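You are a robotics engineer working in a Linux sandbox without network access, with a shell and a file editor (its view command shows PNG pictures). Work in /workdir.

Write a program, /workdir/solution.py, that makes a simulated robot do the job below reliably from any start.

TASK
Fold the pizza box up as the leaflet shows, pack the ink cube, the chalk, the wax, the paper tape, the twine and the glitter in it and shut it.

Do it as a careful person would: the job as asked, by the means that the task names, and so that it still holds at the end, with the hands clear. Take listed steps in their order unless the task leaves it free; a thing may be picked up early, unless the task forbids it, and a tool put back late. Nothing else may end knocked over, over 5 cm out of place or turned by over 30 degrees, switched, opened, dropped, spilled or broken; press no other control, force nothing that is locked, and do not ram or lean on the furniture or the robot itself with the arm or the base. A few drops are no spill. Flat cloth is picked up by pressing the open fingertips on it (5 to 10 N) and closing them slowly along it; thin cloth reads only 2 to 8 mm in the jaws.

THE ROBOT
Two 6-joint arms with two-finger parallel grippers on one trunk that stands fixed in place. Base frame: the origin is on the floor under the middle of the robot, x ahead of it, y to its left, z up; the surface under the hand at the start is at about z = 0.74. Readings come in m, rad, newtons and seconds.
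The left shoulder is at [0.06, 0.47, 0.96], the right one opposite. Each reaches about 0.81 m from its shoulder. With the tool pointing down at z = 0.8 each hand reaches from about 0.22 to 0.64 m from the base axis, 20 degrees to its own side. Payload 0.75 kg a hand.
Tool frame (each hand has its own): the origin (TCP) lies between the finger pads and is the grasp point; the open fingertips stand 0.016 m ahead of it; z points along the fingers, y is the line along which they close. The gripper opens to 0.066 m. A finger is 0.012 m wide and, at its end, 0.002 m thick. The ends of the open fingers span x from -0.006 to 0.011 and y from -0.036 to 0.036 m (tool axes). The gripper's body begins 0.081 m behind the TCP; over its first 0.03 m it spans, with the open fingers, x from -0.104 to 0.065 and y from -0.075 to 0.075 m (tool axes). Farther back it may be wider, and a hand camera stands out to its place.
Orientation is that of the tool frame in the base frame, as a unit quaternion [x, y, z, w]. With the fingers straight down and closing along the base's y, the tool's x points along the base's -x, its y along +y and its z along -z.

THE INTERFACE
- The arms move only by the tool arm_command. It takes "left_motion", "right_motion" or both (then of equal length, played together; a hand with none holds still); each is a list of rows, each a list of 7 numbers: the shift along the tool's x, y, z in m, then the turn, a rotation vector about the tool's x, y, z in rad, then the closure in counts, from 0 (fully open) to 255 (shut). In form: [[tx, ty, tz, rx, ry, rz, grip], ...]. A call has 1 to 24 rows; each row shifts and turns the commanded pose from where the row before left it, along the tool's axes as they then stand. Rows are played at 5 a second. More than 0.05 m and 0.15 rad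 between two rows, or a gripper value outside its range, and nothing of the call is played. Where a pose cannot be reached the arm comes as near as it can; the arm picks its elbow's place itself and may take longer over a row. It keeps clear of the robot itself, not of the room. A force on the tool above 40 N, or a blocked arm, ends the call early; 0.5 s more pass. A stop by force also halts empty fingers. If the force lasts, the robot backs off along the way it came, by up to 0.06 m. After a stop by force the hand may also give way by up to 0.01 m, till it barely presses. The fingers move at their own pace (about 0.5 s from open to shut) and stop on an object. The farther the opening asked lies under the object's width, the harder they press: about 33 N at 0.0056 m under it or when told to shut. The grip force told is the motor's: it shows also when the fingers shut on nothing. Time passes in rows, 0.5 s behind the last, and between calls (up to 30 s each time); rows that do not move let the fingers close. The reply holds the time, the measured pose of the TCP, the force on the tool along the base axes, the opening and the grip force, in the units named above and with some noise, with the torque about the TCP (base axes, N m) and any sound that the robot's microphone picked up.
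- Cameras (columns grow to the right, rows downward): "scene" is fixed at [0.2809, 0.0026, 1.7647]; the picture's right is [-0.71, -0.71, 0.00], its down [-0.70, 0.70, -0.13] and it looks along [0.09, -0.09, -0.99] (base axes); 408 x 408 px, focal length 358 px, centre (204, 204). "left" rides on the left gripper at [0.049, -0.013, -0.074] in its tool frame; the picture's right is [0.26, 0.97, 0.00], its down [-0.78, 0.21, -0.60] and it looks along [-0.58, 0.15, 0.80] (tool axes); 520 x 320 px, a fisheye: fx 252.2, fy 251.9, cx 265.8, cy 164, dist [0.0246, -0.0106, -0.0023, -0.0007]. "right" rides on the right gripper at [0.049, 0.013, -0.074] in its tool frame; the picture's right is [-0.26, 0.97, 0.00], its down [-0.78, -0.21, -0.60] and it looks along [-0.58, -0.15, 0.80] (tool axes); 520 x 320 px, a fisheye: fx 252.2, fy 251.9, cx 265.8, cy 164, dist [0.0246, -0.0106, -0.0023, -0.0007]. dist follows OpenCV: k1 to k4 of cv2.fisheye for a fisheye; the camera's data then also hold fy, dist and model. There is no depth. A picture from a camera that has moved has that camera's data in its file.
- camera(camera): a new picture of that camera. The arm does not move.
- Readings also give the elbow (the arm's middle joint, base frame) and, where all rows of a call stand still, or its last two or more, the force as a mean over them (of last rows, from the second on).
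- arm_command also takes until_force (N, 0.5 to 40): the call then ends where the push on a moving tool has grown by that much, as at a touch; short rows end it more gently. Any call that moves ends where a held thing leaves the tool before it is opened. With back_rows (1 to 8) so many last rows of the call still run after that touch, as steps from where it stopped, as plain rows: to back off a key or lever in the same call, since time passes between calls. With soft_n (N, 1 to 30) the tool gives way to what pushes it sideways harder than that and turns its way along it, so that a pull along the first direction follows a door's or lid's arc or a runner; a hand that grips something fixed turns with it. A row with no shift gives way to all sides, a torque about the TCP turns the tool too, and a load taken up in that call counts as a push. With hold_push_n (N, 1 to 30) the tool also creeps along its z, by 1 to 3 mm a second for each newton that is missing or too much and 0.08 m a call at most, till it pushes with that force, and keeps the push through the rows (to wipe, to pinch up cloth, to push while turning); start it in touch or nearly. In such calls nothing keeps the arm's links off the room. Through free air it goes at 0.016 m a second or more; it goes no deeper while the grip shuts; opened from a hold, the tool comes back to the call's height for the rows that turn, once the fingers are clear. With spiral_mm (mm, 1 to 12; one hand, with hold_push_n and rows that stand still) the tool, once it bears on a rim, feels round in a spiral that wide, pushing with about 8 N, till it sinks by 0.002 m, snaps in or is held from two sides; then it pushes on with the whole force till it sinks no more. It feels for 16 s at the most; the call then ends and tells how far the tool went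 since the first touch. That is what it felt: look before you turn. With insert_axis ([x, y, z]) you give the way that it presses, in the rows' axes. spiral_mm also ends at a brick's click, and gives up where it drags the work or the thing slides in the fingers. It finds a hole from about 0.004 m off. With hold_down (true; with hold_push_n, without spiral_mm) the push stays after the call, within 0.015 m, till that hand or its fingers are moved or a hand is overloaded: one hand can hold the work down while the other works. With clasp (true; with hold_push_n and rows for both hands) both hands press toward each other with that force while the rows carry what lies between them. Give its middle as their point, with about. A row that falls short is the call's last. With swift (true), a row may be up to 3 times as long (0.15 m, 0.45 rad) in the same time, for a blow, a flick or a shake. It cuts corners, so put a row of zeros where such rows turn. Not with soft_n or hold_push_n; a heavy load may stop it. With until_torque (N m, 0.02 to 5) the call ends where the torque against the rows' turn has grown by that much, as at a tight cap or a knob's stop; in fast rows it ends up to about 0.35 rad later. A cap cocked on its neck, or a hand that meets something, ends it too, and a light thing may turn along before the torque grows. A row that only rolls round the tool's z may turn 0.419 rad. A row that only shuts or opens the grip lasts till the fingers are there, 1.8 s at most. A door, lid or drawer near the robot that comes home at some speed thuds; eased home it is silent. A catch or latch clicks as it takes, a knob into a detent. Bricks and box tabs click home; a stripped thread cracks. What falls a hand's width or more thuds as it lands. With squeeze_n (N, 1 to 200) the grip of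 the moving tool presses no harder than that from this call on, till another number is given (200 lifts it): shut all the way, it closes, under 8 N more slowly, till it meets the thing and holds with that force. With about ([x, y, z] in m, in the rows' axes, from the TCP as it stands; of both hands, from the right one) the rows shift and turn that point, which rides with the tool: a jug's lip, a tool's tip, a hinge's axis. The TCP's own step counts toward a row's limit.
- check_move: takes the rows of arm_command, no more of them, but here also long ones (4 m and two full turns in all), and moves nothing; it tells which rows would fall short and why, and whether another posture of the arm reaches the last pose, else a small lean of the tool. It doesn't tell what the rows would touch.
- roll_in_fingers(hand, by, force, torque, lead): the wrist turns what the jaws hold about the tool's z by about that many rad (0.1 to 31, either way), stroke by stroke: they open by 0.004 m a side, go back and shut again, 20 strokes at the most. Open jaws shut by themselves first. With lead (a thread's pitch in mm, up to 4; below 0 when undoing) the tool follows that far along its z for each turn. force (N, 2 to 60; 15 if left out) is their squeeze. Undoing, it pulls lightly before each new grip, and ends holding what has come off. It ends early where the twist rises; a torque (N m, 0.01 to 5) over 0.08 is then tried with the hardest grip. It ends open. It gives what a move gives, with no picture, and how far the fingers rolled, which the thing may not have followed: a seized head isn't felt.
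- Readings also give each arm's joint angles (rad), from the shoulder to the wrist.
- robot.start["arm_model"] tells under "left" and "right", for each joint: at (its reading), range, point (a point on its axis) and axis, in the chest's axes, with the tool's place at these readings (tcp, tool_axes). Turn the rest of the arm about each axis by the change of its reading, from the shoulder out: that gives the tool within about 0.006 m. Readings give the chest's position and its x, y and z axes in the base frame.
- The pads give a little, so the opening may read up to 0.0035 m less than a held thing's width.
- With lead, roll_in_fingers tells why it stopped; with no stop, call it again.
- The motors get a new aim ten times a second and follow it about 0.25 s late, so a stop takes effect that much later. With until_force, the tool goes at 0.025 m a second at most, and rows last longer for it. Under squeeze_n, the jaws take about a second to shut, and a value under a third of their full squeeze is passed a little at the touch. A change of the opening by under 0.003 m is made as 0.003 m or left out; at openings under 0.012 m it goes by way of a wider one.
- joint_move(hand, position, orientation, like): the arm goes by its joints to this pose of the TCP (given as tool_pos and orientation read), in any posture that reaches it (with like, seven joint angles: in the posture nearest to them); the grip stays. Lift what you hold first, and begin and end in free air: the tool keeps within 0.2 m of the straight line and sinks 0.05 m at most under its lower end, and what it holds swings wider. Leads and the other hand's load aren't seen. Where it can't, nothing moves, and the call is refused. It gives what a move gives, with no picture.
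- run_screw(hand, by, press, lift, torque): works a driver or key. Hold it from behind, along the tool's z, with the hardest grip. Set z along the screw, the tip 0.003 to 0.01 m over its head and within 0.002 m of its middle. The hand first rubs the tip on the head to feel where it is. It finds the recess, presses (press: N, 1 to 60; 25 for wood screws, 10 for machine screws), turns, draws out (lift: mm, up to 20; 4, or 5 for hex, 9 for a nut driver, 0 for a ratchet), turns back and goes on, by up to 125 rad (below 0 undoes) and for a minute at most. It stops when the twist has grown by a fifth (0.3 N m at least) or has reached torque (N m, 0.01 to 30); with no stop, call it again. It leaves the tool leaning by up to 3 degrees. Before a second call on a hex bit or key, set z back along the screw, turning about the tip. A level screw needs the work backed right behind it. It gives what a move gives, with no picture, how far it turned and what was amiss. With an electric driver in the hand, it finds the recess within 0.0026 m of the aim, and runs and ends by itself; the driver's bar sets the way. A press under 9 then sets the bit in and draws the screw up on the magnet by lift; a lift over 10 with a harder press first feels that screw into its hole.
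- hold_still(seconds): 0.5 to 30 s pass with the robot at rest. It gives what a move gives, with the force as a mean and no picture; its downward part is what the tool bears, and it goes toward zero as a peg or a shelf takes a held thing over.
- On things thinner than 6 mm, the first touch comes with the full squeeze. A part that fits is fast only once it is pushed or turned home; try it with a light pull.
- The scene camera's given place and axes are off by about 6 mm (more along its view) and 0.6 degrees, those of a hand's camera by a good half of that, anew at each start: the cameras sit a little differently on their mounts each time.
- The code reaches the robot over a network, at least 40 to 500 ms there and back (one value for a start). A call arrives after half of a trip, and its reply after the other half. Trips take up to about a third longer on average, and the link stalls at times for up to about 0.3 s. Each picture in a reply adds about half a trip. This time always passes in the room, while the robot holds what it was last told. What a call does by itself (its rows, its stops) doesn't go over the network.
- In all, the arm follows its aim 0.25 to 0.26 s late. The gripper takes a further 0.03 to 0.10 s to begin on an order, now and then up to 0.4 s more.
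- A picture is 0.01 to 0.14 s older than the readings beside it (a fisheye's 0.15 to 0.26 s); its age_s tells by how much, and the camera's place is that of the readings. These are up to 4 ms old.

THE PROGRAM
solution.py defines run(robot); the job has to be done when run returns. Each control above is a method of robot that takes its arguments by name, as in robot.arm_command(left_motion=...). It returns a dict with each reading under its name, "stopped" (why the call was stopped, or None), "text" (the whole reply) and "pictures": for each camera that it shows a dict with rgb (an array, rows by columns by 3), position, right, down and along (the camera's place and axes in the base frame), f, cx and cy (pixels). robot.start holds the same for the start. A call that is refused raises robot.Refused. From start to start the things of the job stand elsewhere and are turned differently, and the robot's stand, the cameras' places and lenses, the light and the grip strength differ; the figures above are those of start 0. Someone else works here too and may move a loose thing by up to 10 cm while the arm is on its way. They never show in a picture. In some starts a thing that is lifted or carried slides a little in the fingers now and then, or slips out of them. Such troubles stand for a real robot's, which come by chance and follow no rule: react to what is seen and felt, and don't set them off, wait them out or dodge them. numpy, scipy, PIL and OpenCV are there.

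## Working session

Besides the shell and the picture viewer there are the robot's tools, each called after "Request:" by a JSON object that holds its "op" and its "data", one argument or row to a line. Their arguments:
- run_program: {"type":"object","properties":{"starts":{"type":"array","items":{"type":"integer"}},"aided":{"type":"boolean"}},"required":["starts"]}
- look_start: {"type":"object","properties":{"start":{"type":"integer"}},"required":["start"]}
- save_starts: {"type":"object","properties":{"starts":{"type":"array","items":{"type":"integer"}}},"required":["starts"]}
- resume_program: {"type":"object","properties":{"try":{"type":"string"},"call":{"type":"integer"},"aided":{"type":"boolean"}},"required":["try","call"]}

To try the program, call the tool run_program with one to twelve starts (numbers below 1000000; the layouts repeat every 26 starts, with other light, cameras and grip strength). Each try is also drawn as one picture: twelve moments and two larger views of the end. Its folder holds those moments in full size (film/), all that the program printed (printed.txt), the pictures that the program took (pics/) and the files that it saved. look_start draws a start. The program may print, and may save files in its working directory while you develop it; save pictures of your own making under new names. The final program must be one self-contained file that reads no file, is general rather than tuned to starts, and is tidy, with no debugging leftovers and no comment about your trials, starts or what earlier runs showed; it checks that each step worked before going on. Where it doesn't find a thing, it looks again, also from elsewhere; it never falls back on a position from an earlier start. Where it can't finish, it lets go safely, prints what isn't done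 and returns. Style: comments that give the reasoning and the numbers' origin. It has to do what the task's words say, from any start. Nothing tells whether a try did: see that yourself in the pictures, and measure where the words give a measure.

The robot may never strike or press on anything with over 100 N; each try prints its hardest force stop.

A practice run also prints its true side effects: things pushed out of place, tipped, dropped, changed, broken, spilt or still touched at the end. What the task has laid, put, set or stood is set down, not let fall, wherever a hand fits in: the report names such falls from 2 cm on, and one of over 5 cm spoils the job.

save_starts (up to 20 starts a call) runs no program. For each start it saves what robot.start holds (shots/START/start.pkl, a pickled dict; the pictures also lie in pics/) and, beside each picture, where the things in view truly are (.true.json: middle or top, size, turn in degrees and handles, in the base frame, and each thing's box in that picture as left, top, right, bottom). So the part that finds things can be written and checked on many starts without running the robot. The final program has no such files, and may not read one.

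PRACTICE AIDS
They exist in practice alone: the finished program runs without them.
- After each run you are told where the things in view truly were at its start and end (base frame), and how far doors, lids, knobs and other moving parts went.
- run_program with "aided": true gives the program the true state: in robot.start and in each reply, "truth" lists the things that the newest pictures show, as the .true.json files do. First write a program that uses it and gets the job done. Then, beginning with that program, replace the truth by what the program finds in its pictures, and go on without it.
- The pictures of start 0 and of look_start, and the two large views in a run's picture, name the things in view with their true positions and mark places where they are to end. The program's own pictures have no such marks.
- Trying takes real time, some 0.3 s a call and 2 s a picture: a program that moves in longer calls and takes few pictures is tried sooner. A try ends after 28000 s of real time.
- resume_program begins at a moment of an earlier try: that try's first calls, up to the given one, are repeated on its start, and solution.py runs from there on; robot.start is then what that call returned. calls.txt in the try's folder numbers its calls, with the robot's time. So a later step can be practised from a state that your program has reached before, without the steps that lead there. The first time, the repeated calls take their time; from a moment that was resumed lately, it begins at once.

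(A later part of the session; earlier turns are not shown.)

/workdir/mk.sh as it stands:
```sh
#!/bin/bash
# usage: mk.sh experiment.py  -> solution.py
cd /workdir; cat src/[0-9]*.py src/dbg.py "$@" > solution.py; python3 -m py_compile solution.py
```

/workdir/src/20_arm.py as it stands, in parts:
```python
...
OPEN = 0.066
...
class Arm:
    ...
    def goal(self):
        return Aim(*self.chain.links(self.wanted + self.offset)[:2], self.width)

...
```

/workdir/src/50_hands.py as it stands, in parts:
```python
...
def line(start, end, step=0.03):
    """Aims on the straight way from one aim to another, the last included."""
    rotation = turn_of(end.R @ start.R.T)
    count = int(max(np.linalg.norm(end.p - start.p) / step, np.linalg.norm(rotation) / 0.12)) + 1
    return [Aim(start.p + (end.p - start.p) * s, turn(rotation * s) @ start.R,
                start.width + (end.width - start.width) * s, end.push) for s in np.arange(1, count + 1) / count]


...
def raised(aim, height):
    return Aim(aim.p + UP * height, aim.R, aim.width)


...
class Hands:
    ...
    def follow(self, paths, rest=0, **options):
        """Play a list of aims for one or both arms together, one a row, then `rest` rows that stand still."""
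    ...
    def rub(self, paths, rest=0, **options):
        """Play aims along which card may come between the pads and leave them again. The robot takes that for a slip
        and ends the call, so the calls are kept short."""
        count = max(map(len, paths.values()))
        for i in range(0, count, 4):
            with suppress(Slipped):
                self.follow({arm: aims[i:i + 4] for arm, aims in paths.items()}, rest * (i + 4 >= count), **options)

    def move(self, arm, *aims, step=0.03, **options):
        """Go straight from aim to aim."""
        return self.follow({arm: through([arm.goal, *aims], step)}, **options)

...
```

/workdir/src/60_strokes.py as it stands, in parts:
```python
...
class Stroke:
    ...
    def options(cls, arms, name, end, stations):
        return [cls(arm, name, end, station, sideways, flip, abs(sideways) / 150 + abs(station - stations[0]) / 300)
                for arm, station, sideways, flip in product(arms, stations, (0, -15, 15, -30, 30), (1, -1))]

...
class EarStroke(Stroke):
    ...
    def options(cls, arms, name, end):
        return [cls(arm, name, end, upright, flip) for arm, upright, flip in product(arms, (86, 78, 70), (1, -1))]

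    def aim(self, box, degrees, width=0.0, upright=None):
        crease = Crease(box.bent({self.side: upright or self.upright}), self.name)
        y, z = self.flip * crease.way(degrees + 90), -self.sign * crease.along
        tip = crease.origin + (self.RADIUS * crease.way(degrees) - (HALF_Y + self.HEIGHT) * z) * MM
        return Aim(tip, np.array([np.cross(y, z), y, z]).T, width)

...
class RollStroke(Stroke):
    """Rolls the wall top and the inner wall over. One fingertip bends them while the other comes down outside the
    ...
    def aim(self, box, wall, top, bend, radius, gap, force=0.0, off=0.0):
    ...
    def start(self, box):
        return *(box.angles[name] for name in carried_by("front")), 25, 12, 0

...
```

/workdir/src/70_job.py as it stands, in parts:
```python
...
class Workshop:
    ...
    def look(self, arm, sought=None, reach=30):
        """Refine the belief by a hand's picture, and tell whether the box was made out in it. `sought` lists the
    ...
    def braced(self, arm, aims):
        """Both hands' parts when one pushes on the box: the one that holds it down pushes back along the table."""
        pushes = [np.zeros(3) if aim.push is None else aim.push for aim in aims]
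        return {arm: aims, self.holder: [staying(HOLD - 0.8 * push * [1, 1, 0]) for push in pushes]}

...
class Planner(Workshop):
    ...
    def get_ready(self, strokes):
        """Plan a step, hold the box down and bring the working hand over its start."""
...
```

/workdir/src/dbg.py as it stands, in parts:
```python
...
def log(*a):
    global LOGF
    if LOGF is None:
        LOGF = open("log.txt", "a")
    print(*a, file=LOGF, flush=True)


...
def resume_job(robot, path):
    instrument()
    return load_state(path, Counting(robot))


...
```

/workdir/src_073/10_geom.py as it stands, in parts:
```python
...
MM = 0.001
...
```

```bash
cd /workdir && cut -c1-250 runs/078_start0/log.txt | tail -32
```

```text
      [210] run l [-60.  49.  35.] lag [-0. -1. -1.] F [-2.  3.  8.] o 45 r [33. 34.  5.] lag [-0.  0. -1.] F [-6. -5. 20.] o 0 | front=90 top=78 inner=15 s+=86 fe+=99 be+=86 s-=86 be-=85 [-2.8 -2.   0. ]
      [211] run l [-61.  49.  28.] lag [-2. -1. -2.] F [-1.  2.  6.] o 41 r [33. 33.  5.] lag [-0.  0. -1.] F [-3.  0. 21.] o 0 | front=86 top=95 inner=17 s+=90 fe+=89 be+=86 s-=90 be-=85 [-2.8 -2.   0. ]
      [212] run l [-60.  49.  29.] lag [ 0. -1.  0.] F [-3.  2.  7.] o 35 r [33. 34.  5.] lag [-0.  0. -1.] F [ 5.  8. 18.] o 0 | front=87 top=98 inner=20 s+=90 fe+=90 be+=86 s-=90 be-=85 [-2.8 -2.   0. ]
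      [213] run l [-59.  49.  30.] lag [ 3. -1.  4.] F [-1.  0.  7.] o 30 r [33. 34.  5.] lag [-0.  0. -1.] F [ 3.  5. 22.] o 0 | front=87 top=98 inner=23 s+=90 fe+=89 be+=86 s-=90 be-=85 [-2.8 -2.   0. ]
      [214] run l [-60.  49.  27.] lag [ 6. -2.  7.] F [-0.  0.  6.] o 22 r [33. 34.  5.] lag [-0.  0. -1.] F [ 6.  7. 18.] o 0 | front=88 top=98 inner=43 s+=90 fe+=89 be+=86 s-=90 be-=85 [-2.8 -2.   0. ]
squeeze 9
      [215] run l [-62.  49.  26.] lag [ 4. -2.  6.] F [-2.  1.  7.] o 20 | front=88 top=98 inner=50 s+=90 fe+=89 be+=86 s-=90 be-=85 [-2.8 -2.   0. ]
squeeze 15
      [216] run l [-63.  48.  26.] lag [ 3. -2.  5.] F [-2.  1.  9.] o 16 | front=88 top=98 inner=59 s+=90 fe+=89 be+=86 s-=90 be-=85 [-2.8 -2.   0. ]
squeeze 20
      [217] run l [-63.  48.  26.] lag [ 3. -2.  5.] F [-1.  2.  9.] o 16 | front=88 top=97 inner=59 s+=90 fe+=89 be+=86 s-=90 be-=85 [-2.8 -2.   0. ]
squeeze 26
      [218] run l [-63.  48.  26.] lag [ 3. -2.  5.] F [-4.  1. 10.] o 16 | front=88 top=95 inner=62 s+=90 fe+=89 be+=86 s-=90 be-=85 [-2.8 -2.   0. ]
squeeze 33
      [219] run l [-63.  48.  26.] lag [ 3. -2.  5.] F [-3.  3.  9.] o 16 | front=88 top=95 inner=63 s+=90 fe+=89 be+=86 s-=90 be-=85 [-2.8 -2.   0. ]
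squeeze 200
      [220] run l [-63.  48.  26.] lag [ 3. -2.  5.] F [-4.  2.  9.] o 16 | front=88 top=94 inner=63 s+=90 fe+=89 be+=86 s-=90 be-=85 [-2.8 -2.   0. ]
raise 1
      [221] run l [-63.  48.  26.] lag [ 3. -2.  5.] F [ 0. -2. -5.] o 16 | front=88 top=94 inner=64 s+=90 fe+=89 be+=86 s-=90 be-=85 [-2.8 -2.   0. ]
raise 2
      [222] run l [-63.  48.  26.] lag [ 3. -2.  4.] F [ 1. -2. -6.] o 15 | front=88 top=94 inner=64 s+=90 fe+=89 be+=86 s-=90 be-=85 [-2.8 -2.   0. ]
raise 3
      [223] run l [-63.  48.  27.] lag [ 3. -2.  3.] F [ 2. -3. -8.] o 15 | front=88 top=94 inner=65 s+=89 fe+=89 be+=86 s-=89 be-=85 [-2.8 -2.   0. ]
raise 4
      [224] run l [-63.  48.  27.] lag [ 3. -2.  3.] F [ 6. -7. -7.] o 15 | front=88 top=93 inner=66 s+=89 fe+=89 be+=86 s-=89 be-=85 [-2.8 -2.   0. ]
raise 5
      [225] run l [-63.  48.  27.] lag [ 3. -2.  2.] F [ 6. -8. -9.] o 15 | front=88 top=92 inner=66 s+=89 fe+=89 be+=86 s-=89 be-=85 [-2.8 -2.   0. ]
raise 6
      [226] run l [-63.  49.  27.] lag [ 3. -2.  1.] F [ 2. -4. -9.] o 15 | front=88 top=92 inner=67 s+=89 fe+=89 be+=86 s-=89 be-=85 [-2.8 -2.   0. ]
      [227] run l [-62.  49.  30.] lag [ 4. -1.  4.] F [ 4. -5. -4.] o 30 | front=86 top=85 inner=51 s+=89 fe+=89 be+=86 s-=89 be-=85 [-2.8 -2.   0. ]
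      [228] run l [-66.  50.  86.] lag [ 0. -0. -0.] F [ 2. -1. -6.] o 66 | front=52 top=57 inner=38 s+=84 fe+=86 be+=86 s-=84 be-=85 [-2.8 -2.   0. ]
[229] look l  False 0.18 err [-2.8 -2.   0. ] front=52/47 top=57/24 inner=38/3 s+=84/84 fe+=86/86 be+=86/86 s-=84/83 be-=85/85 0.2s
```

```bash
cd /workdir && cat > ex/r1.py <<'EOF'


def run(robot):
    job = resume_job(robot, "/workdir/runs/077_start0/at0195.pkl")
    self = job
    RollStroke.PATH = np.array([(86, 52, 10, 30, 12, 4), (89, 70, 15, 32, 10, 6), (89, 85, 35, 33, 7, 7), (89, 88, 62, 33, 4, 4)])
    hands, plan = self.hands, self.get_ready(RollStroke.options(self.arms))
    stroke, arm, box = plan.stroke, plan.stroke.arm, self.box
    path, hands.heard = np.vstack([stroke.start(box), stroke.PATH]), ""
    path[0, 3] = 30
    hands.move(arm, stroke.aim(box, *path[0], off=0.016), step=0.015)
    for a, b in zip(path, path[1:]):
        hands.rub(self.braced(arm, [stroke.aim(box, *node) for node in np.linspace(a, b, 9)[1:]]))
    shut = stroke.aim(box, 90, 90, 90, 32, 0)._replace(width=0.0)
    with suppress(Slipped):
        hands.follow(self.braced(arm, [aim._replace(width=0.0) for aim in line(arm.goal, shut, 0.002)]), rest=8, squeeze_n=9)
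    for sq in (9, 15, 20, 26, 33, 200):
        log("squeeze", sq)
        hands.rub({arm: [shut]}, rest=8, squeeze_n=sq)
    for h in (2, 4):
        log("raise", h)
        hands.rub({arm: [raised(shut, h * MM)]}, rest=3)
    hands.rub({arm: [arm.goal._replace(width=0.03)]}, rest=3)
    hands.move(arm, raised(arm.goal._replace(width=OPEN), 0.06), rest=1)
    self.look(arm)
EOF
./mk.sh ex/r1.py
```

```text
(no output)
```

Request:
{"op": "resume_program", "data": {
  "try": "077_start0",
  "call": 195,
  "aided": true
}}

```text
start 0: the program ran to its end; ended at 561 s after 30 calls; force stops 0; side effects: kit box is still touched; picture: runs/079_start0/film.png
truly, at the start (base frame, m): pizza box middle [0.36, -0.014, 0.741], turned -94.0 degrees; ink cube middle [0.562, 0.249, 0.757], turned 103.0 degrees; pizza box inside top [0.361, -0.014, 0.743], turned -94.0 degrees; chalk middle [0.491, 0.226, 0.757], turned 108.0 degrees; wax middle [0.42, 0.203, 0.757], turned 113.0 degrees; paper tape middle [0.436, -0.245, 0.757], turned 116.0 degrees; twine middle [0.372, -0.283, 0.757], turned 121.0 degrees; glitter middle [0.307, -0.321, 0.757], turned 126.0 degrees; pizza box right side middle [0.353, -0.12, 0.741], turned to 0.0 degrees (shut 90.0, open 0.0); pizza box right back ear middle [0.441, -0.125, 0.741], turned to 0.0 degrees (shut 90.0, open 0.0); second narrow board middle [0.372, -0.283, 0.744], turned 121.0 degrees; pizza box right front ear middle [0.263, -0.114, 0.741], turned to 0.0 degrees (shut 90.0, open 0.0); pizza box right lid wing middle [0.528, -0.121, 0.741], turned to 0.0 degrees (shut 90.0, open 0.0); pizza box back wall middle [0.448, -0.02, 0.741], turned to -0.0 degrees (shut 90.0, open 0.0); pizza box left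 side middle [0.366, 0.092, 0.741], turned to 0.0 degrees (shut 90.0, open 0.0); pizza box left front ear middle [0.277, 0.097, 0.741], turned to 0.0 degrees (shut 90.0, open 0.0)
truly, at the end (base frame, m): pizza box middle [0.392, 0.021, 0.741], turned -125.0 degrees; ink cube middle [0.562, 0.249, 0.757], turned 103.0 degrees; pizza box inside top [0.393, 0.02, 0.743], turned -125.0 degrees; chalk middle [0.491, 0.226, 0.757], turned 108.0 degrees; wax middle [0.42, 0.203, 0.757], turned 113.0 degrees; paper tape middle [0.436, -0.245, 0.757], turned 116.0 degrees; twine middle [0.372, -0.283, 0.757], turned 121.0 degrees; pizza box right side middle [0.341, -0.051, 0.761], turned to 83.8 degrees (shut 90.0, open 0.0); pizza box right back ear middle [0.409, -0.072, 0.763], turned to 84.8 degrees (shut 90.0, open 0.0); pizza box left front ear middle [0.373, 0.113, 0.763], turned to 85.6 degrees (shut 90.0, open 0.0); pizza box inner wall middle [0.333, 0.063, 0.783], turned to 60.0 degrees (shut 90.0, open 0.0); pizza box back wall middle [0.464, -0.03, 0.741], turned to 0.2 degrees (shut 90.0, open 0.0); pizza box wall top middle [0.316, 0.074, 0.776], turned to 56.3 degrees (shut 90.0, open 0.0); pizza box right front ear middle [0.299, 0.007, 0.763], turned to 85.3 degrees (shut 90.0, open 0.0); pizza box front wall middle [0.325, 0.068, 0.757], turned to 52.4 degrees (shut 90.0, open 0.0); pizza box left side middle [0.442, 0.094, 0.761], turned to 84.1 degrees (shut 90.0, open 0.0)
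truly, parts that move: pizza box right side turns from 90 (shut) to 0 (open) degrees: 0 at the start, 0 to 90 on the way, 83.8 at the end; pizza box right back ear turns from 90 (shut) to 0 (open) degrees: 0 at the start, 0 to 84.9 on the way, 84.8 at the end; pizza box right front ear turns from 90 (shut) to 0 (open) degrees: 0 at the start, 0 to 100.3 on the way, 85.3 at the end; pizza box right lid wing turns from 90 (shut) to 0 (open) degrees: 0 at the start, 0 to 0 on the way, 0 at the end; pizza box back wall turns from 90 (shut) to 0 (open) degrees: -0 at the start, -0 to 0.2 on the way, 0.2 at the end; pizza box left side turns from 90 (shut) to 0 (open) degrees: 0 at the start, 0 to 90 on the way, 84.1 at the end; pizza box left front ear turns from 90 (shut) to 0 (open) degrees: 0 at the start, 0 to 100.3 on the way, 85.6 at the end; pizza box inner wall turns from 90 (shut) to 0 (open) degrees: 4.8 at the start, 4.8 to 110.5 on the way, 60 at the end
```

```bash
cd /workdir && cut -c1-250 runs/079_start0/log.txt | tail -32
```

```text
      [201] hold r [  9. -27.   2.] lag [-0.  0. -1.] F [-4. -6. 28.] o 0 | front=47 top=23 inner=5 s+=83 fe+=86 be+=86 s-=83 fe-=85 be-=85 [-4.7 -3.8  0. ]
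      [202] travel l [-124.   49.   98.] lag [-0. -1.  1.] F [-4.  5.  2.] o 0 | front=47 top=23 inner=5 s+=83 fe+=86 be+=86 s-=83 fe-=85 be-=85 [-4.7 -3.8  0. ]
[204] look l  True 0.99 err [-4.4 -3.5 -0. ] front=47/47 top=23/24 inner=5/3 fe+=86/86 be+=86/86 s-=83/83 fe-=85/85 be-=85/85 0.2s
      [205] run l [-127.   49.   62.] lag [-2. -1.  0.] F [ 1. -1.  4.] o 0 | front=47 top=23 inner=5 fe+=86 be+=86 s-=83 fe-=85 be-=85 [-4.4 -3.5 -0. ]
      [206] run l [-75.  48.  74.] lag [ 0. -1. -0.] F [ 7. -8. -4.] o 0 r [  9. -27.   2.] lag [-0.  1. -1.] F [ 6.  1. 23.] o 0 | front=73 top=27 inner=6 s+=83 fe+=86 s-=83 fe-=86 be-=85 [-4.4 -3.5 -0. ]
      [207] run l [-62.  49.  55.] lag [ 4. -1. -0.] F [ 1. -1.  7.] o 50 r [  9. -27.   2.] lag [-0.  1. -1.] F [ 4.  2. 18.] o 0 | front=91 top=44 inner=12 s+=83 fe+=95 s-=82 fe-=95 be-=85 [-4.4 -3.5 -0. ]
      [208] run l [-59.  49.  48.] lag [ 1. -1. -0.] F [-5.  5.  7.] o 50 r [  9. -27.   2.] lag [-0.  1. -1.] F [ 2.  1. 18.] o 0 | front=91 top=54 inner=14 s+=83 fe+=97 s-=83 fe-=97 be-=85 [-4.4 -3.5 -0. ]
      [209] run l [-57.  49.  38.] lag [-0. -1. -1.] F [-3.  4.  8.] o 53 r [  9. -27.   2.] lag [-0.  1. -1.] F [ 2.  0. 19.] o 0 | front=91 top=68 inner=16 s+=84 fe+=100 s-=84 fe-=100 be-=85 [-4.4 -3.5 -0. ]
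      [210] run l [-57.  49.  26.] lag [-2. -1. -2.] F [-4.  4. 10.] o 53 r [  9. -27.   2.] lag [-0.  1. -1.] F [-3.  0. 19.] o 0 | front=91 top=65 inner=41 s+=85 fe+=99 s-=85 fe-=99 be-=85 [-4.4 -3.5 -0. ]
      [211] run l [-61.  49.  15.] lag [-5. -1. -5.] F [-4.  5.  6.] o 48 r [ 10. -27.   3.] lag [ 0.  0. -1.] F [-1.  2. 18.] o 0 | front=90 top=83 inner=49 s+=88 fe+=93 s-=88 fe-=93 be-=85 [-4.4 -3.5 -0. ]
      [212] run l [-61.  48.  14.] lag [-4. -1. -2.] F [-4.  5.  5.] o 39 r [ 10. -27.   3.] lag [ 0.  0. -1.] F [-0.  4. 17.] o 0 | front=87 top=93 inner=48 s+=89 fe+=89 s-=89 fe-=89 be-=85 [-4.4 -3.5 -0. ]
      [213] run l [-61.  48.  14.] lag [-1. -2.  0.] F [-6.  6.  6.] o 31 r [ 10. -27.   3.] lag [ 0.  0. -1.] F [-2.  3. 17.] o 0 | front=88 top=97 inner=53 s+=90 fe+=90 s-=90 fe-=90 be-=85 [-4.4 -3.5 -0. ]
      [214] run l [-61.  48.  14.] lag [ 5. -2.  5.] F [-3.  2.  6.] o 21 r [  9. -27.   3.] lag [-0.  0. -1.] F [-3. -2. 18.] o 0 | front=88 top=97 inner=60 s+=90 fe+=89 s-=90 fe-=89 be-=85 [-4.4 -3.5 -0. ]
squeeze 9
      [215] run l [-61.  48.  14.] lag [ 5. -1.  5.] F [-3.  2.  5.] o 21 | front=88 top=97 inner=60 s+=90 fe+=89 s-=90 fe-=89 be-=85 [-4.4 -3.5 -0. ]
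squeeze 15
      [216] run l [-61.  48.  14.] lag [ 5. -1.  5.] F [-1.  0.  7.] o 21 | front=88 top=96 inner=61 s+=90 fe+=89 s-=90 fe-=89 be-=85 [-4.4 -3.5 -0. ]
squeeze 20
      [217] run l [-61.  48.  14.] lag [ 5. -1.  5.] F [ 1. -1.  7.] o 20 | front=88 top=95 inner=63 s+=90 fe+=89 s-=90 fe-=89 be-=85 [-4.4 -3.5 -0. ]
squeeze 26
      [218] run l [-61.  48.  14.] lag [ 5. -2.  4.] F [ 1. -0.  8.] o 19 | front=88 top=92 inner=68 s+=89 fe+=89 s-=89 fe-=89 be-=85 [-4.4 -3.5 -0. ]
squeeze 33
      [219] run l [-61.  49.  14.] lag [ 4. -1.  4.] F [-2.  2.  8.] o 18 | front=89 top=84 inner=78 s+=88 fe+=90 s-=88 fe-=90 be-=85 [-4.4 -3.5 -0. ]
squeeze 200
      [220] run l [-61.  49.  14.] lag [ 4. -1.  4.] F [-4.  2.  8.] o 17 | front=90 top=82 inner=81 s+=88 fe+=90 s-=88 fe-=90 be-=85 [-4.4 -3.5 -0. ]
raise 2
      [221] run l [-65.  49.  15.] lag [ 1. -1.  3.] F [ 1.  0. -3.] o 8 | front=90 top=70 inner=110 s+=88 fe+=90 s-=88 fe-=90 be-=85 [-4.4 -2.5 -0. ]
raise 4
      [222] run l [-65.  49.  15.] lag [ 1. -1.  1.] F [ 2. -3. -7.] o 8 | front=90 top=70 inner=110 s+=88 fe+=90 s-=88 fe-=90 be-=85 [-5.4 -2.5 -0. ]
      [223] run l [-64.  49.  17.] lag [ 2. -1.  3.] F [ 5. -4. -6.] o 31 | front=87 top=70 inner=87 s+=88 fe+=89 s-=88 fe-=89 be-=85 [-5.4 -2.5 -0. ]
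      [224] run l [-66.  49.  74.] lag [-0. -0.  0.] F [-0. -1. -7.] o 66 | front=52 top=56 inner=60 s+=84 fe+=86 s-=84 fe-=85 be-=85 [-5.4 -2.5 -0. ]
[225] look l  False 0.21 err [-5.4 -2.5 -0. ] front=52/47 top=56/24 inner=60/3 s+=84/84 fe+=86/86 s-=84/83 fe-=85/85 be-=85/85 0.2s
```

```bash
cd /workdir && awk '/== .*side up/{f=1} f{print} /PRINT/{c++; if(c>=2)exit}' runs/077_start4/log.txt | cut -c1-230; echo; echo START0; awk '/== .*side up/{f=1} f{print} /lifted/{c++; if(c>=1)exit}' runs/077_start0/log.txt | cut -c1-230
```

```text
== [26] t=62 cpu=17 fold the right side up
[26] plan side- right 0.78 st=0 sw=0 flip=1 up= end=147 [378.  40. -10.] [array([-0., 28.,  4.])] 1.0s
      [27] travel l [-6. 67. 50.] lag [ 1. -1.  1.] F [-7.  5.  3.] o 0 |  [2.8 1.  0.5]
[28] look l  True 0.84 err [2.2 0.4 0.6]  0.2s
      [29] hold l [ 1. 29.  4.] lag [ 1.  0. -1.] F [-2.  5. 11.] o 0 |  [2.2 1.4 0.6]
      [30] hold l [ 2. 29.  3.] lag [ 0. -0. -0.] F [-10.   9.  28.] o 0 |  [2.2 1.4 0.6]
      [32] travel r [ -1. -94.  44.] lag [-1.  2.  1.] F [-7. -9.  2.] o 66 |  [1.2 1.4 0.6]
[34] look r  True 0.73 err [1.5 1.7 0.6]  0.3s
      [35] catch_edge r [ -2. -91.   5.] lag [-2.  2.  0.] F [  0. -14.  -6.] o 66 l [ 1. 26.  4.] lag [-1. -3.  0.] F [ 4.  9. 14.] o 0 |  [ 2.5 -0.3  0.6]
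      [36] lift_edge r [ -6. -87.   7.] lag [-6.  6. -0.] F [  0. -10. -11.] o 66 l [-3. 22.  4.] lag [-4. -6.  0.] F [ 4.  8. 13.] o 0 | s-=3 [ 3.5 -4.3  1.6]
      [37] lift_edge r [ -7. -84.  10.] lag [-7.  9.  0.] F [  9.   2. -10.] o 66 l [-4. 21.  4.] lag [-6. -8. -0.] F [ 3.  8. 13.] o 0 | s-=7 [ 3.5 -7.3  1.6]
      [38] lift_edge r [ -8. -82.  12.] lag [-8. 10. -1.] F [  2.  -8. -11.] o 66 l [-6. 20.  4.] lag [-7. -9. -0.] F [ 3.  8. 13.] o 0 | s-=10 [ 4.5 -8.3  1.6]
      [39] lift_edge r [ -8. -82.  13.] lag [-8.  9. -3.] F [  1. -10. -10.] o 66 l [-6. 20.  4.] lag [-7. -9. -0.] F [ 3.  7. 13.] o 0 | s-=11 [ 4.5 -8.3  1.6]
      [40] lift_edge r [ -9. -82.  14.] lag [-9.  8. -4.] F [  2.  -8. -11.] o 66 l [-6. 19.  4.] lag [-7. -9. -0.] F [ 2.  8. 14.] o 0 | s-=13 [ 4.5 -8.3  1.6]
      [41] lift_edge r [-25. -62.  30.] lag [-25.  28.   9.] F [ 0. -0. -6.] o 66 l [-7. 18.  4.] lag [ -9. -11.  -0.] F [ 3.  5. 14.] o 0 |  [ 6.5 -7.3  1.6]
      [42] lift_edge r [-24. -61.  35.] lag [1. 1. 1.] F [ -6. -10.   3.] o 66 l [-8. 17.  4.] lag [ -9. -11.  -0.] F [-3. -5. 16.] o 0 |  [ 6.5 -6.3  1.6]
      [43] lift_edge r [  3. -98.  43.] lag [ 4. -1. -1.] F [ 8. 12. -5.] o 66 |  [ 6.5 -7.3  1.6]
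[43] lifted 14 
PRINT fold the right side up: its edge slipped off the finger
[43] WITHDRAW 
      [44] withdraw l [-8. 17.  4.] lag [ 0. -1.  0.] F [-4.  4.  6.] o 0 |  [ 6.5 -6.3  1.6]
      [45] withdraw l [-10.  32.  63.] lag [-0.  1. -1.] F [ 7. -6. -7.] o 0 |  [ 6.5 -6.3  1.6]
      [46] withdraw r [  4. -99.  43.] lag [ 1. -1.  0.] F [ 5.  8. -4.] o 66 |  [ 6.5 -6.3  1.6]
      [47] withdraw r [   4. -100.  107.] lag [ 1.  1. -1.] F [ 2.  3. -7.] o 66 |  [ 6.5 -6.3  1.6]
[52] survey [373.  47. -11.] 0.98 [1.8 1.2 0.2] boards 2 leaflet [[686.0, -143.0], [761.0, 329.0]] ink c:0.85/2 chalk:0.82/4 wax:0.64/2 paper:0.65/4 twine:0.78/5 glitt:0.81/5 5.5s
      [53] travel r [ -14. -124.   95.] lag [-0.  1.  1.] F [-5. -7.  2.] o 66 |  [1.8 1.2 0.2]
[54] look r ['side-'] True 0.83 err [1.7 1.4 0.1]  0.8s
[54] plan side- right 0.81 st=0 sw=0 flip=1 up= end=147 [373.  47. -11.] [array([-0., 28.,  4.])] 0.8s
      [56] travel l [-8. 66. 49.] lag [-0. -2.  0.] F [-6.  4.  5.] o 0 |  [1.7 1.4 0.1]
[57] look l  True 0.85 err [1.8 1.2 0.1]  0.2s
      [58] hold l [ 1. 28.  4.] lag [ 1. -1. -1.] F [-1.  2.  9.] o 0 |  [1.8 1.2 0.1]
      [59] hold l [ 1. 28.  3.] lag [ 0.  0. -0.] F [-6.  7. 26.] o 0 |  [1.8 1.2 0.1]
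      [61] travel r [ -2. -95.  42.] lag [-2.  2. -1.] F [-5. -8.  2.] o 66 |  [1.8 1.2 0.1]
[63] look r  True 0.73 err [1.9 1.3 0.1]  0.3s
      [64] catch_edge r [ -2. -89.   5.] lag [-2.  4.  0.] F [ -2. -14.  -4.] o 66 l [-1. 23.  4.] lag [-3. -5. -0.] F [ 2. 11. 16.] o 0 |  [ 1.9 -1.7  0.1]
      [65] lift_edge r [ -5. -86.   7.] lag [-5.  6. -1.] F [ 1. -9. -9.] o 66 l [-4. 20.  4.] lag [-5. -8. -0.] F [ 0. 10. 15.] o 0 | s-=2 [ 2.9 -4.7  1.1]
      [66] lift_edge r [ -6. -85.   9.] lag [-6.  8. -1.] F [  2.  -8. -12.] o 66 l [-5. 19.  3.] lag [-6. -9. -0.] F [ 2.  9. 15.] o 0 | s-=6 [ 3.9 -5.7  1.1]
      [67] lift_edge r [ -6. -85.  11.] lag [-6.  7. -2.] F [  1.  -9. -11.] o 66 l [-5. 19.  3.] lag [-7. -9. -0.] F [ 2.  9. 14.] o 0 | s-=8 [ 3.9 -6.7  1.1]
      [68] lift_edge r [ -6. -84.  12.] lag [-6.  7. -3.] F [  4.  -5. -11.] o 66 l [-5. 18.  3.] lag [-7. -9. -0.] F [ 4.  7. 15.] o 0 | s-=10 [ 3.9 -6.7  1.1]
      [69] lift_edge r [ -6. -84.  14.] lag [-6.  6. -4.] F [  0. -10. -10.] o 66 l [-5. 18.  3.] lag [-7. -9. -0.] F [ 2.  9. 15.] o 0 | s-=14 [ 3.9 -6.7  1.1]
      [70] lift_edge r [-26. -66.  29.] lag [-26.  24.   8.] F [ 1.  3. -5.] o 66 l [-6. 18.  3.] lag [ -7. -10.  -0.] F [ 2.  7. 14.] o 0 |  [ 3.9 -5.7  1.1]
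      [71] lift_edge r [-26. -65.  33.] lag [ 0.  1. -1.] F [ -6. -11.   3.] o 66 l [-6. 18.  4.] lag [ -8. -10.  -0.] F [-2. -5. 19.] o 0 |  [ 4.9 -5.7  1.1]
      [72] lift_edge r [  2. -98.  42.] lag [ 2. -1. -2.] F [ 8. 12. -5.] o 66 |  [ 4.9 -5.7  1.1]
[72] lifted 14 
PRINT fold the right side up: its edge slipped off the finger

START0
== [26] t=66 cpu=17 fold the right side up
[26] plan side- right 0.60 st=0 sw=0 flip=1 up= end=147 [354. -16.  -3.] [array([-0., 28.,  4.])] 0.8s
      [27] travel l [-2. 65. 49.] lag [-3. -3. -0.] F [-7.  6.  3.] o 0 |  [-5.6 -2.1  0.5]
[28] look l  True 0.97 err [-6.  -2.1  0.6]  0.2s
      [29] hold l [ 0. 28.  4.] lag [ 0. -0. -0.] F [-1.  2.  9.] o 0 |  [-6.  -2.1  0.6]
      [30] hold l [ 1. 28.  4.] lag [ 0. -0. -0.] F [-2.  4. 26.] o 0 |  [-6.  -2.1  0.6]
      [32] travel r [ -0. -94.  44.] lag [-0.  3.  0.] F [-6. -7.  3.] o 66 |  [-6.  -2.1  0.6]
[34] look r  True 0.73 err [-5.8 -1.9  0.6]  0.2s
      [35] catch_edge r [ -2. -91.   5.] lag [-2.  2. -0.] F [  1. -16.  -4.] o 66 l [ 0. 28.  4.] lag [-0.  0. -0.] F [-1. 14. 17.] o 0 |  [-4.8 -1.9  0.6]
      [36] lift_edge r [ -2. -91.   6.] lag [-2.  2. -2.] F [  0. -17.  -9.] o 66 l [ 0. 28.  4.] lag [-0.  0. -0.] F [ 1. 12. 16.] o 0 |  [-4.8 -1.9  0.6]
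      [37] lift_edge r [ -2. -91.   8.] lag [-2.  2. -3.] F [  2. -14. -11.] o 66 l [-0. 28.  4.] lag [-1.  0. -0.] F [ 1. 10. 16.] o 0 | s-=5 [-4.8 -2.9  0.6]
      [38] lift_edge r [ -2. -90.   9.] lag [-2.  2. -4.] F [  2. -15. -11.] o 66 l [-0. 28.  4.] lag [-1. -0. -0.] F [ 1. 12. 18.] o 0 | s-=7 [-4.8 -2.9  0.6]
      [39] lift_edge r [ -2. -89.  13.] lag [-2.  2. -3.] F [  2. -13. -12.] o 66 l [-0. 28.  4.] lag [-1. -0. -0.] F [ 2. 12. 17.] o 0 | s-=12 [-4.8 -2.9  0.6]
      [40] lift_edge r [ -3. -89.  13.] lag [-3.  1. -5.] F [  4. -13. -11.] o 66 l [-0. 28.  4.] lag [-1. -0. -0.] F [ 2. 11. 17.] o 0 | s-=13 [-4.8 -2.9  0.6]
      [41] lift_edge r [ -3. -88.  16.] lag [-3.  1. -5.] F [  3. -13. -10.] o 66 l [-0. 28.  4.] lag [-1. -0. -0.] F [ 1. 11. 18.] o 0 | s-=17 [-4.8 -2.9  0.6]
      [42] lift_edge r [ -3. -88.  18.] lag [-3.  1. -5.] F [ -0. -14.  -9.] o 66 l [-0. 28.  4.] lag [-1. -0. -0.] F [ 1. 11. 17.] o 0 | s-=21 [-4.8 -2.9  0.6]
      [43] lift_edge r [ -3. -87.  19.] lag [-3. -1. -6.] F [  0. -15.  -8.] o 66 l [-1. 28.  4.] lag [-1. -0. -0.] F [ 2. 11. 17.] o 0 | s-=22 [-4.8 -2.9  0.6]
      [44] lift_edge r [ -1. -95.  10.] lag [-1.  1. -1.] F [ 7.  9. -6.] o 66 l [-1. 28.  4.] lag [-1. -0. -0.] F [-4. -0. 18.] o 0 | s-=8 [-4.8 -3.9  0.6]
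      [45] lift_edge r [  2. -94.  43.] lag [ 2.  2. -1.] F [ 0. -1. -6.] o 66 | s-=8 [-4.8 -3.9  0.6]
[45] lifted 23 s-=8
```

```bash
cd /workdir && for s in 7 4; do echo "== $s"; grep -B9 -m1 "force on the tool" runs/077_start$s/log.txt | cut -c1-230; done; echo; echo START6; awk '/== .*left wing/{f=1} f{print} /PRINT/{c++; if(c>=1)exit}' runs/077_start6/log.txt | sed 's/s+=.. fe+=.. be+=..//; s/front=89 top=82 inner=96//; s/s-=.. fe-=.. be-=..//'| cut -c1-210
```

```text
== 7
      [40] lift_edge l [-2. 91. 14.] lag [ 3.  2. -8.] F [ -8.  11. -11.] o 66 r [-19. -28.   4.] lag [ 0.  0. -0.] F [  8. -11.  20.] o 0 | s+=12 [-6.9  3.3  0.4]
      [41] lift_edge l [-2. 91. 17.] lag [ 3.  2. -8.] F [ -9.  11. -11.] o 66 r [-19. -28.   4.] lag [-0.  0. -0.] F [  8. -12.  19.] o 0 | s+=16 [-6.9  3.3  0.4]
      [42] lift_edge l [-2. 90. 17.] lag [  3.   3. -10.] F [ -8.  10. -11.] o 66 r [-19. -28.   4.] lag [ 0.  0. -0.] F [  6. -11.  19.] o 0 | s+=17 [-6.9  3.3  0.4]
      [43] lift_edge l [-2. 90. 19.] lag [  3.   4. -10.] F [ -9.  13. -10.] o 66 r [-19. -28.   4.] lag [-0.  0. -0.] F [  6. -10.  19.] o 0 | s+=20 [-6.9  3.3  0.4]
      [44] lift_edge l [-2. 88. 23.] lag [ 3.  3. -8.] F [-10.  13.  -8.] o 66 r [-19. -28.   4.] lag [-0.  0. -0.] F [ 9. -8. 18.] o 0 | s+=27 [-6.9  3.3  0.4]
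      [45] lift_edge l [-7. 96. 11.] lag [-2. -0. -1.] F [  6. -11.  -7.] o 66 r [-19. -28.   3.] lag [-0.  0. -0.] F [ 3.  0. 19.] o 0 | s+=8 [-6.9  3.3  0.4]
      [46] lift_edge l [-6. 98. 46.] lag [-1.  1.  1.] F [ 1. -3. -7.] o 66 | s+=8 [-6.9  3.3  0.4]
[46] lifted 28 s+=8
[47] look l  True 0.96 err [-7.9  3.6 -0. ] s+=8/12 0.2s
   !! call 49 arm_command stopped: stopped in row 16 (left hand): the force on the tool passed its limit at 40 N (the readings are from after the stop); the commanded pose is now the me
== 4
      [142] travel r [ -12. -125.   93.] lag [-1.  2. -2.] F [-6. -9.  1.] o 66 |  [2.7 1.2 0.4]
[143] look r ['side-'] True 0.86 err [2.7 1.3 0.4]  0.7s
[143] plan side- right 0.89 st=0 sw=0 flip=1 up= end=147 [366.  66. -14.] [array([ 0., 28.,  4.])] 0.9s
      [145] travel l [-10.  67.  48.] lag [-0. -0. -1.] F [-6.  4.  5.] o 0 |  [2.7 1.3 0.4]
[146] look l  True 0.76 err [2.7 1.2 0.5]  0.2s
      [147] hold l [ 0. 27.  3.] lag [ 0. -1. -1.] F [-6.  5. 11.] o 0 |  [1.7 1.2 0.5]
      [148] hold l [ 0. 27.  3.] lag [ 0.  0. -0.] F [-8.  8. 29.] o 0 |  [1.7 1.2 0.5]
      [150] travel r [ -3. -94.  44.] lag [-3.  2.  0.] F [ -6. -10.   2.] o 66 |  [1.7 1.2 0.5]
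[152] look r  True 0.72 err [1.7 1.3 0.5]  0.2s
   !! call 153 arm_command stopped: stopped in row 15 (left hand): the force on the tool passed its limit at 40 N (the readings are from after the stop); the commanded pose is now the me

START6
== [261] t=610 cpu=67 fold the left wing up
[261] slide [ 389. -105.    6.] by [-105.  105.   -8.]
      [266] travel r [  1. -85.  74.] lag [ 1.  2. -1.] F [-9. -7.  1.] o 66 |  fe+=90 be+=85 s-=89 fe-=90 [ 2.3 -3.9 -0.7]
[268] look r  True 0.77 err [ 3.  -2.8 -0.7] front=89/89 top=82/89 inner=96/89 fe+=90/89 s-=89/90 fe-=90/89 be-=84/85 0.3s
      [269] slide r [  1. -85.  23.] lag [ 1.  2. -2.] F [ 1. -1.  3.] o 30 |  fe+=90  [ 3.  -2.8 -0.7]
      [270] slide r [  1. -85.  23.] lag [ 1.  2. -3.] F [-2. -3.  4.] o 2 |  fe+=90  [ 3.  -3.8 -0.7]
      [271] slide r [-104.   29.   24.] lag [ 2.  1. -2.] F [-5. -8.  3.] o 2 |  fe+=90  [ 109.  -105.8    7.3]
      [272] slide r [  2. -86.  24.] lag [ 2.  2. -2.] F [-4. -8.  3.] o 30 |  fe+=90  [ 3.3 -1.9 -0.7]
      [273] slide r [  1. -85.  75.] lag [ 1.  2. -1.] F [ 2.  2. -7.] o 66 |  fe+=90  [ 3.3 -1.9 -0.7]
[274] look r  True 0.76 err [ 3.4 -0.4 -0.4] front=89/89 top=82/89 inner=96/89 fe+=90/89 s-=89/89 fe-=90/89 be-=84/85 0.2s
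[274] plan wing+ left 0.55 st=164 sw=0 flip=-1 up= end=167 [284.   2.  -1.] [array([164., -33.,   4.])] 3.6s
      [276] travel r [166. -70.  49.] lag [4. 3. 0.] F [-4. -3.  4.] o 0 | be+=85 s-=89 be-=84 [ 3.4 -0.4 -0.4]
[277] look r  True 0.89 err [ 3.5  0.2 -0.4] be+=85/85 s-=89/89 be-=84/85 0.2s
      [278] hold r [164. -27.   4.] lag [0. 5. 0.] F [-6. -5. 11.] o 0 | be+=85 s-=89 be-=84 [ 3.5 -0.8 -0.4]
      [279] hold r [166. -27.   4.] lag [ 1.  1. -1.] F [-13. -14.  31.] o 0 | be+=85 s-=89 be-=84 [ 2.5 -0.8 -0.4]
      [281] travel l [165.  83.  45.] lag [ 1. -2.  2.] F [-9.  9.  3.] o 66 | be+=85 be-=84 [ 2.5 -1.8 -0.4]
[283] look l  True 0.93 err [ 3.  -2.3 -0.4] be+=85/85 be-=84/85 0.3s
      [284] catch_edge l [164.  81.   4.] lag [ 0. -0. -1.] F [ 6. 17. -6.] o 66 r [165. -26.   4.] lag [ 1.  1. -0.] F [ -2. -17.  19.] o 0 | be+=85 be-=84 [ 3.  -2.3 -0.4]
      [285] lift_edge l [162.  74.   7.] lag [-2. -6.  0.] F [10. 11. -9.] o 66 r [163. -23.   4.] lag [-1.  5. -0.] F [  2. -12.  17.] o 0 | be+=85 w+=5 be-=84 [ 5.   4.7 -1.4]
      [286] lift_edge l [161.  74.   8.] lag [-3. -7. -1.] F [  5.  15. -10.] o 66 r [162. -22.   4.] lag [-2.  5. -0.] F [  3. -12.  17.] o 0 | be+=85 w+=6 be-=84 [ 5.   5.7 -1.4]
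      [287] lift_edge l [161.  73.   9.] lag [-3. -7. -2.] F [  6.  15. -11.] o 66 r [162. -22.   4.] lag [-2.  5. -0.] F [  3. -13.  18.] o 0 | be+=85 w+=9 be-=84 [ 5.   6.7 -1.4]
      [288] lift_edge l [161.  73.  10.] lag [-3. -7. -3.] F [ 12.   8. -12.] o 66 r [162. -22.   4.] lag [-2.  5. -0.] F [  4. -13.  17.] o 0 | be+=85 w+=11 be-=84 [ 5.   6.7 -1.4]
      [289] lift_edge l [161.  73.  12.] lag [-3. -6. -3.] F [  4.  16. -10.] o 66 r [162. -22.   4.] lag [-2.  5. -0.] F [  4. -13.  18.] o 0 | be+=85 w+=15 be-=84 [ 5.   6.7 -1.4]
      [290] lift_edge l [161.  73.  13.] lag [-3. -5. -5.] F [ 2. 18. -8.] o 66 r [162. -22.   4.] lag [-2.  5. -1.] F [  4. -12.  18.] o 0 | be+=85 w+=16 be-=84 [ 5.   6.7 -1.4]
      [291] lift_edge l [161.  73.  13.] lag [-3. -5. -6.] F [  6.  16. -10.] o 66 r [162. -22.   4.] lag [-2.  5. -1.] F [  3. -13.  19.] o 0 | be+=85 w+=17 be-=84 [ 5.   6.7 -1.4]
      [292] lift_edge l [161.  72.  16.] lag [-3. -4. -6.] F [ 4. 16. -8.] o 66 r [162. -22.   4.] lag [-2.  5. -1.] F [  4. -12.  16.] o 0 | be+=85 w+=21 be-=84 [ 5.   6.7 -1.4]
      [293] lift_edge l [161.  70.  20.] lag [-3. -5. -4.] F [ 2. 15. -6.] o 66 r [162. -22.   4.] lag [-2.  5. -1.] F [ -3. -14.  17.] o 0 | be+=85 w+=29 be-=84 [ 5.   6.7 -1.4]
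      [294] lift_edge l [165.  82.  10.] lag [ 1. -2.  0.] F [12. -9. -6.] o 66 r [162. -22.   4.] lag [-2.  5. -0.] F [-3. -0. 20.] o 0 | be+=85 w+=10 be-=84 [ 5.   6.7 -1.4]
      [295] lift_edge l [167.  85.  45.] lag [3. 0. 2.] F [ 3. -3. -7.] o 66 | be+=85 w+=10 be-=84 [ 5.   6.7 -1.4]
[295] lifted 27 be+=85 w+=10 be-=84
[296] look l  True 0.89 err [ 2.3 -2.4 -0.8] be+=85/85 w+=10/11 be-=84/85 0.2s
      [298] bend_flap l [164.  48.  15.] lag [-0. -4. -0.] F [-9. 12.  6.] o 24 r [164. -15.   4.] lag [-2.  5. -0.] F [ 1. -1. 18.] o 0 | s+=88 be+=85 w+=154 be-=84 [ 2.3 -2.4 -0.8]
      [299] bend_flap l [163.  46.  11.] lag [-1. -3. -0.] F [-7.  9.  6.] o 24 r [164. -15.   4.] lag [-2.  5. -0.] F [-0. -1. 19.] o 0 | s+=88 be+=85 w+=165 be-=84 [ 2.3 -2.4 -0.8]
      [301] bend_flap l [166.  76.  65.] lag [ 2. -1.  1.] F [-0. -1. -7.] o 24 r [164. -15.   4.] lag [-2.  5. -0.] F [ 0.  2. 20.] o 0 | be+=85 w+=94 be-=84 [ 2.3 -2.4 -0.8]
      [302] bend_flap l [167.  76.  69.] lag [ 3. -2.  5.] F [ 4. -4. -4.] o 66 | be+=85 w+=94 be-=84 [ 2.3 -2.4 -0.8]
[303] look l ['wing+'] True 0.84 err [ 2.3 -3.  -0.9] be+=85/85 w+=94/94 be-=84/85 0.6s
== [303] t=703 cpu=73 fold the right wing up
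      [304] let_go r [169. -57.  47.] lag [ 4.  3. -2.] F [10.  7. -8.] o 0 | be+=85 w+=94 be-=84 [ 3.3 -2.  -0.9]
[304] plan wing- right 1.46 st=164 sw=0 flip=1 up= end=167 [282.  -8.  -1.] [array([164.,  32.,   6.])] 3.0s
      [307] travel l [162.  72.  52.] lag [ 1. -0.  1.] F [11. -6. -7.] o 0 | s+=88 be+=85 w+=94 be-=84 [ 3.3 -2.  -0.9]
[308] look l  True 0.87 err [ 3.3 -2.2 -0.9] s+=88/89 be+=85/85 w+=94/94 be-=84/85 0.2s
      [309] hold l [164.  31.   7.] lag [-0. -2.  1.] F [-7.  6.  9.] o 0 | s+=88 be+=85 w+=94 be-=84 [ 2.3 -2.2 -0.9]
      [310] hold l [164.  31.   7.] lag [ 0.  0. -0.] F [-10.   8.  25.] o 0 | s+=88 be+=85 w+=94 be-=84 [ 2.3 -2.2 -0.9]
      [312] travel r [166. -80.  43.] lag [ 2.  5. -0.] F [-6. -6.  3.] o 66 | be+=85 w+=94 s-=88 be-=84 [ 2.3 -2.2 -0.9]
[314] look r  True 0.77 err [ 3.  -1.8 -0.9] be+=85/85 w+=94/94 s-=88/89 be-=84/85 0.2s
      [315] catch_edge r [167. -78.   5.] lag [3. 3. 0.] F [12. -8. -6.] o 66 l [164.  31.   7.] lag [ 0.  0. -0.] F [ 2. 14. 18.] o 0 | be+=85 w+=94 s-=88 be-=84 [ 3.  -2.8 -0.9]
      [316] lift_edge r [164. -74.   6.] lag [ 0.  7. -1.] F [  7. -11.  -8.] o 66 l [162.  29.   7.] lag [-2. -2. -0.] F [ 0. 14. 18.] o 0 | be+=85 w+=94 s-=88 be-=84 w-=2 [ 5.  -7.8  0.1]
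      [317] lift_edge r [163. -72.   8.] lag [-1.  9. -2.] F [11. -8. -9.] o 66 l [161.  28.   7.] lag [-3. -3. -0.] F [-0. 14. 16.] o 0 | be+=85 w+=94 s-=88 be-=84 w-=4 [  6.  -11.8   0.1]
      [318] lift_edge r [162. -71.   9.] lag [-2.  9. -3.] F [  6. -12. -10.] o 66 l [160.  27.   6.] lag [-4. -3. -1.] F [-0. 14. 16.] o 0 | be+=85 w+=94 s-=88 be-=84 w-=6 [  6.  -12.8   0.1]
      [319] lift_edge r [162. -70.  10.] lag [-2.  9. -4.] F [  8. -11. -10.] o 66 l [160.  27.   6.] lag [-4. -4. -1.] F [ 5.  9. 15.] o 0 | be+=85 w+=94 s-=88 be-=84 w-=8 [  6.  -13.8   0.1]
      [320] lift_edge r [161. -70.  12.] lag [-3.  9. -4.] F [  5. -13.  -9.] o 66 l [159.  27.   6.] lag [-4. -4. -1.] F [ 4. 10. 15.] o 0 | be+=85 w+=94 s-=88 be-=84 w-=13 [  7.  -13.8   0.1]
      [321] lift_edge r [161. -69.  13.] lag [-3.  9. -5.] F [  1. -15.  -9.] o 66 l [159.  27.   6.] lag [-5. -4. -1.] F [ 2. 12. 17.] o 0 | be+=85 w+=94 s-=88 be-=84 w-=15 [  7.  -13.8   0.1]
      [322] lift_edge r [161. -69.  13.] lag [-3.  8. -6.] F [  3. -14. -10.] o 66 l [159.  27.   6.] lag [-5. -4. -1.] F [ 2. 11. 16.] o 0 | be+=85 w+=94 s-=88 be-=84 w-=16 [  7.  -14.8   1.1]
      [323] lift_edge r [160. -69.  14.] lag [-4.  7. -7.] F [  4. -14. -11.] o 66 l [159.  27.   7.] lag [-5. -4. -1.] F [-3. 15. 17.] o 0 | be+=85 w+=94 s-=88 be-=84 w-=17 [  7.  -14.8   1.1]
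      [324] lift_edge r [160. -69.  15.] lag [-4.  6. -8.] F [  4. -15. -10.] o 66 l [159.  26.   7.] lag [-5. -4. -1.] F [-3. 14. 17.] o 0 | be+=85 w+=94 s-=88 be-=84 w-=18 [  7.  -14.8   1.1]
      [325] lift_edge r [158. -69.  15.] lag [-6.  6. -9.] F [  9. -10.  -8.] o 66 l [158.  26.   6.] lag [-6. -5. -1.] F [ 1. 10. 16.] o 0 | be+=85 w+=94 s-=88 be-=84 w-=20 [  8.  -16.8   1.1]
      [326] lift_edge r [158. -69.  16.] lag [ -6.   6. -11.] F [13. -5. -9.] o 64 l [158.  26.   6.] lag [-6. -5. -1.] F [-1. 13. 17.] o 0 | be+=85 w+=94 s-=88 be-=84 w-=21 [  8.  -16.8   1.1]
      [327] lift_edge r [158. -70.  19.] lag [-6.  6. -8.] F [13. -5. -4.] o 59 l [158.  25.   6.] lag [-6. -5. -1.] F [-2. 13. 17.] o 0 | be+=85 w+=94 s-=88 be-=84 w-=29 [  8.  -16.8   1.1]
      [328] lift_edge r [164. -79.  10.] lag [0. 6. 0.] F [12. 13. -6.] o 66 l [155.  22.   7.] lag [-8. -9. -0.] F [ 6. -9. 15.] o 0 | be+=85 w+=94 s-=88 be-=84 w-=8 [ 10.  -13.8   1.1]
      [329] lift_edge r [168. -83.  43.] lag [ 5.  1. -0.] F [-0. -0. -6.] o 66 | s+=88 be+=85 w+=94 be-=84 w-=8 [ 10.  -13.8   1.1]
[329] lifted 29 s+=88 be+=85 w+=94 be-=84 w-=8
[330] look r  True 0.95 err [ 3.5 -1.3 -1. ] s+=88/89 be+=85/85 w+=94/94 be-=84/84 w-=8/13 0.2s
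      [332] bend_flap r [165. -47.  12.] lag [ 1.  5. -3.] F [ -8. -12.   6.] o 24 l [162.  16.   7.] lag [-8. -7. -0.] F [ 0. -0. 17.] o 0 | be+=85 w+=94 s-=88 be-=84 w-=162 [ 3.5 -1.3 -1. ]
      [333] bend_flap r [165. -46.  11.] lag [ 1.  5. -3.] F [-11. -12.   6.] o 24 l [162.  16.   7.] lag [-8. -8. -0.] F [-4.  1. 19.] o 0 | be+=85 w+=94 s-=88 be-=84 w-=165 [ 3.5 -1.3 -1. ]
      [335] bend_flap r [167. -75.  63.] lag [ 3.  3. -0.] F [ 3.  4. -6.] o 24 l [162.  16.   7.] lag [-8. -8. -0.] F [-1. -2. 16.] o 0 | be+=85 w+=94 s-=88 be-=84 w-=95 [ 3.5 -1.3 -1. ]
      [336] bend_flap r [168. -75.  65.] lag [4. 3. 1.] F [ 5.  4. -6.] o 66 | be+=85 w+=94 s-=88 be-=84 w-=95 [ 3.5 -1.3 -1. ]
[337] look r ['wing-'] True 0.89 err [ 4.  -0.5 -0.4] s+=88/89 be+=85/85 w+=94/94 s-=88/89 be-=84/84 w-=95/95 0.6s
== [337] t=774 cpu=78 fold the lid's flap up
      [338] let_go l [169.  60.  53.] lag [ 4. -1.  1.] F [ 9. -7. -7.] o 0 | be+=85 w+=94 s-=88 be-=84 w-=95 [ 4.  -1.5 -0.4]
[338] slide [277.   6.  -2.] by [30.  0. 16.]
      [342] travel l [ 2. 86. 76.] lag [ 2. -1.  1.] F [ 1. -2.  4.] o 66 | front=89 top=82 inner=97 s+=88 be+=85 w+=94 fe-=90 be-=84 [ 4.  -1.5 -0.4]
[344] look l  True 0.99 err [ 4.1 -0.9 -0.6] front=89/89 top=82/89 inner=97/89 s+=88/89 fe+=90/89 be+=85/85 be-=84/84 0.2s
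      [345] slide l [ 1. 85. 27.] lag [ 1. -2.  1.] F [ 1. -2.  4.] o 30 | front=89 top=82 inner=97  be-=84 [ 4.1 -0.9 -0.6]
      [346] slide l [ 0. 85. 26.] lag [ 0. -2.  1.] F [-0. -2.  5.] o 2 | front=89 top=82 inner=97  be-=84 [ 4.1  1.1 -0.6]
      [347] slide l [ 7. 84. 27.] lag [ 1. -1.  1.] F [-5.  8.  2.] o 2 | front=89 top=82 inner=97  [-25.9   1.1 -16.6]
      [348] slide l [ 1. 86. 27.] lag [ 1. -1.  1.] F [-5.  6.  2.] o 30 | front=89 top=82 inner=97  [ 4.   0.5 -0.4]
      [349] slide l [ 2. 87. 78.] lag [ 2. -1.  2.] F [ 1. -0. -6.] o 66 | front=89 top=82 inner=97  be-=84 [ 4.   0.5 -0.4]
[350] look l  True 0.98 err [ 3.7 -1.6 -1. ] front=89/89 top=82/89 inner=97/89 s+=88/89 fe+=90/89 be+=84/85 be-=84/84 0.2s
[350] plan flap left 0.83 st=25 sw=-30 flip=-1 up= end=112 [307.   4.  13.] [array([142.,   5.,   6.])] 3.2s
      [353] travel r [132. -31.  50.] lag [ 1.  3. -1.] F [-9. -9.  4.] o 0 | be+=84 w+=94 s-=88 be-=84 w-=95 [ 3.7 -1.6 -1. ]
[354] look r  True 0.89 err [ 4.6 -0.2 -0.7] be+=84/85 w+=94/94 s-=88/89 be-=84/84 w-=95/95 0.2s
      [355] hold r [144.  10.   7.] lag [2. 5. 1.] F [-12. -10.  14.] o 0 | s+=88 be+=84 w+=94 be-=84 w-=95 [ 3.6 -1.2 -0.7]
      [356] hold r [146.  11.   7.] lag [ 2.  1. -0.] F [-14. -14.  30.] o 0 | s+=88 be+=84 w+=94 be-=84 w-=95 [ 2.6 -3.2 -0.7]
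      [357] travel l [238.  18.  47.] lag [-1. -2.  1.] F [-12.   8.   4.] o 66 | s+=88 be+=84 w+=94 be-=84 w-=95 [ 1.6 -3.2 -0.7]
[359] look l  True 0.95 err [ 1.7 -3.  -0.7] s+=88/89 be+=84/85 w+=94/95 be-=84/84 w-=95/95 0.2s
   !! call 360 arm_command stopped: stopped in row 15 (left hand): the arm was blocked (hand on something outside); the commanded pose is now the measured one
PRINT fold the lid's flap up: stopped in row 15 (left hand): the arm was blocked (hand on something outside)
```

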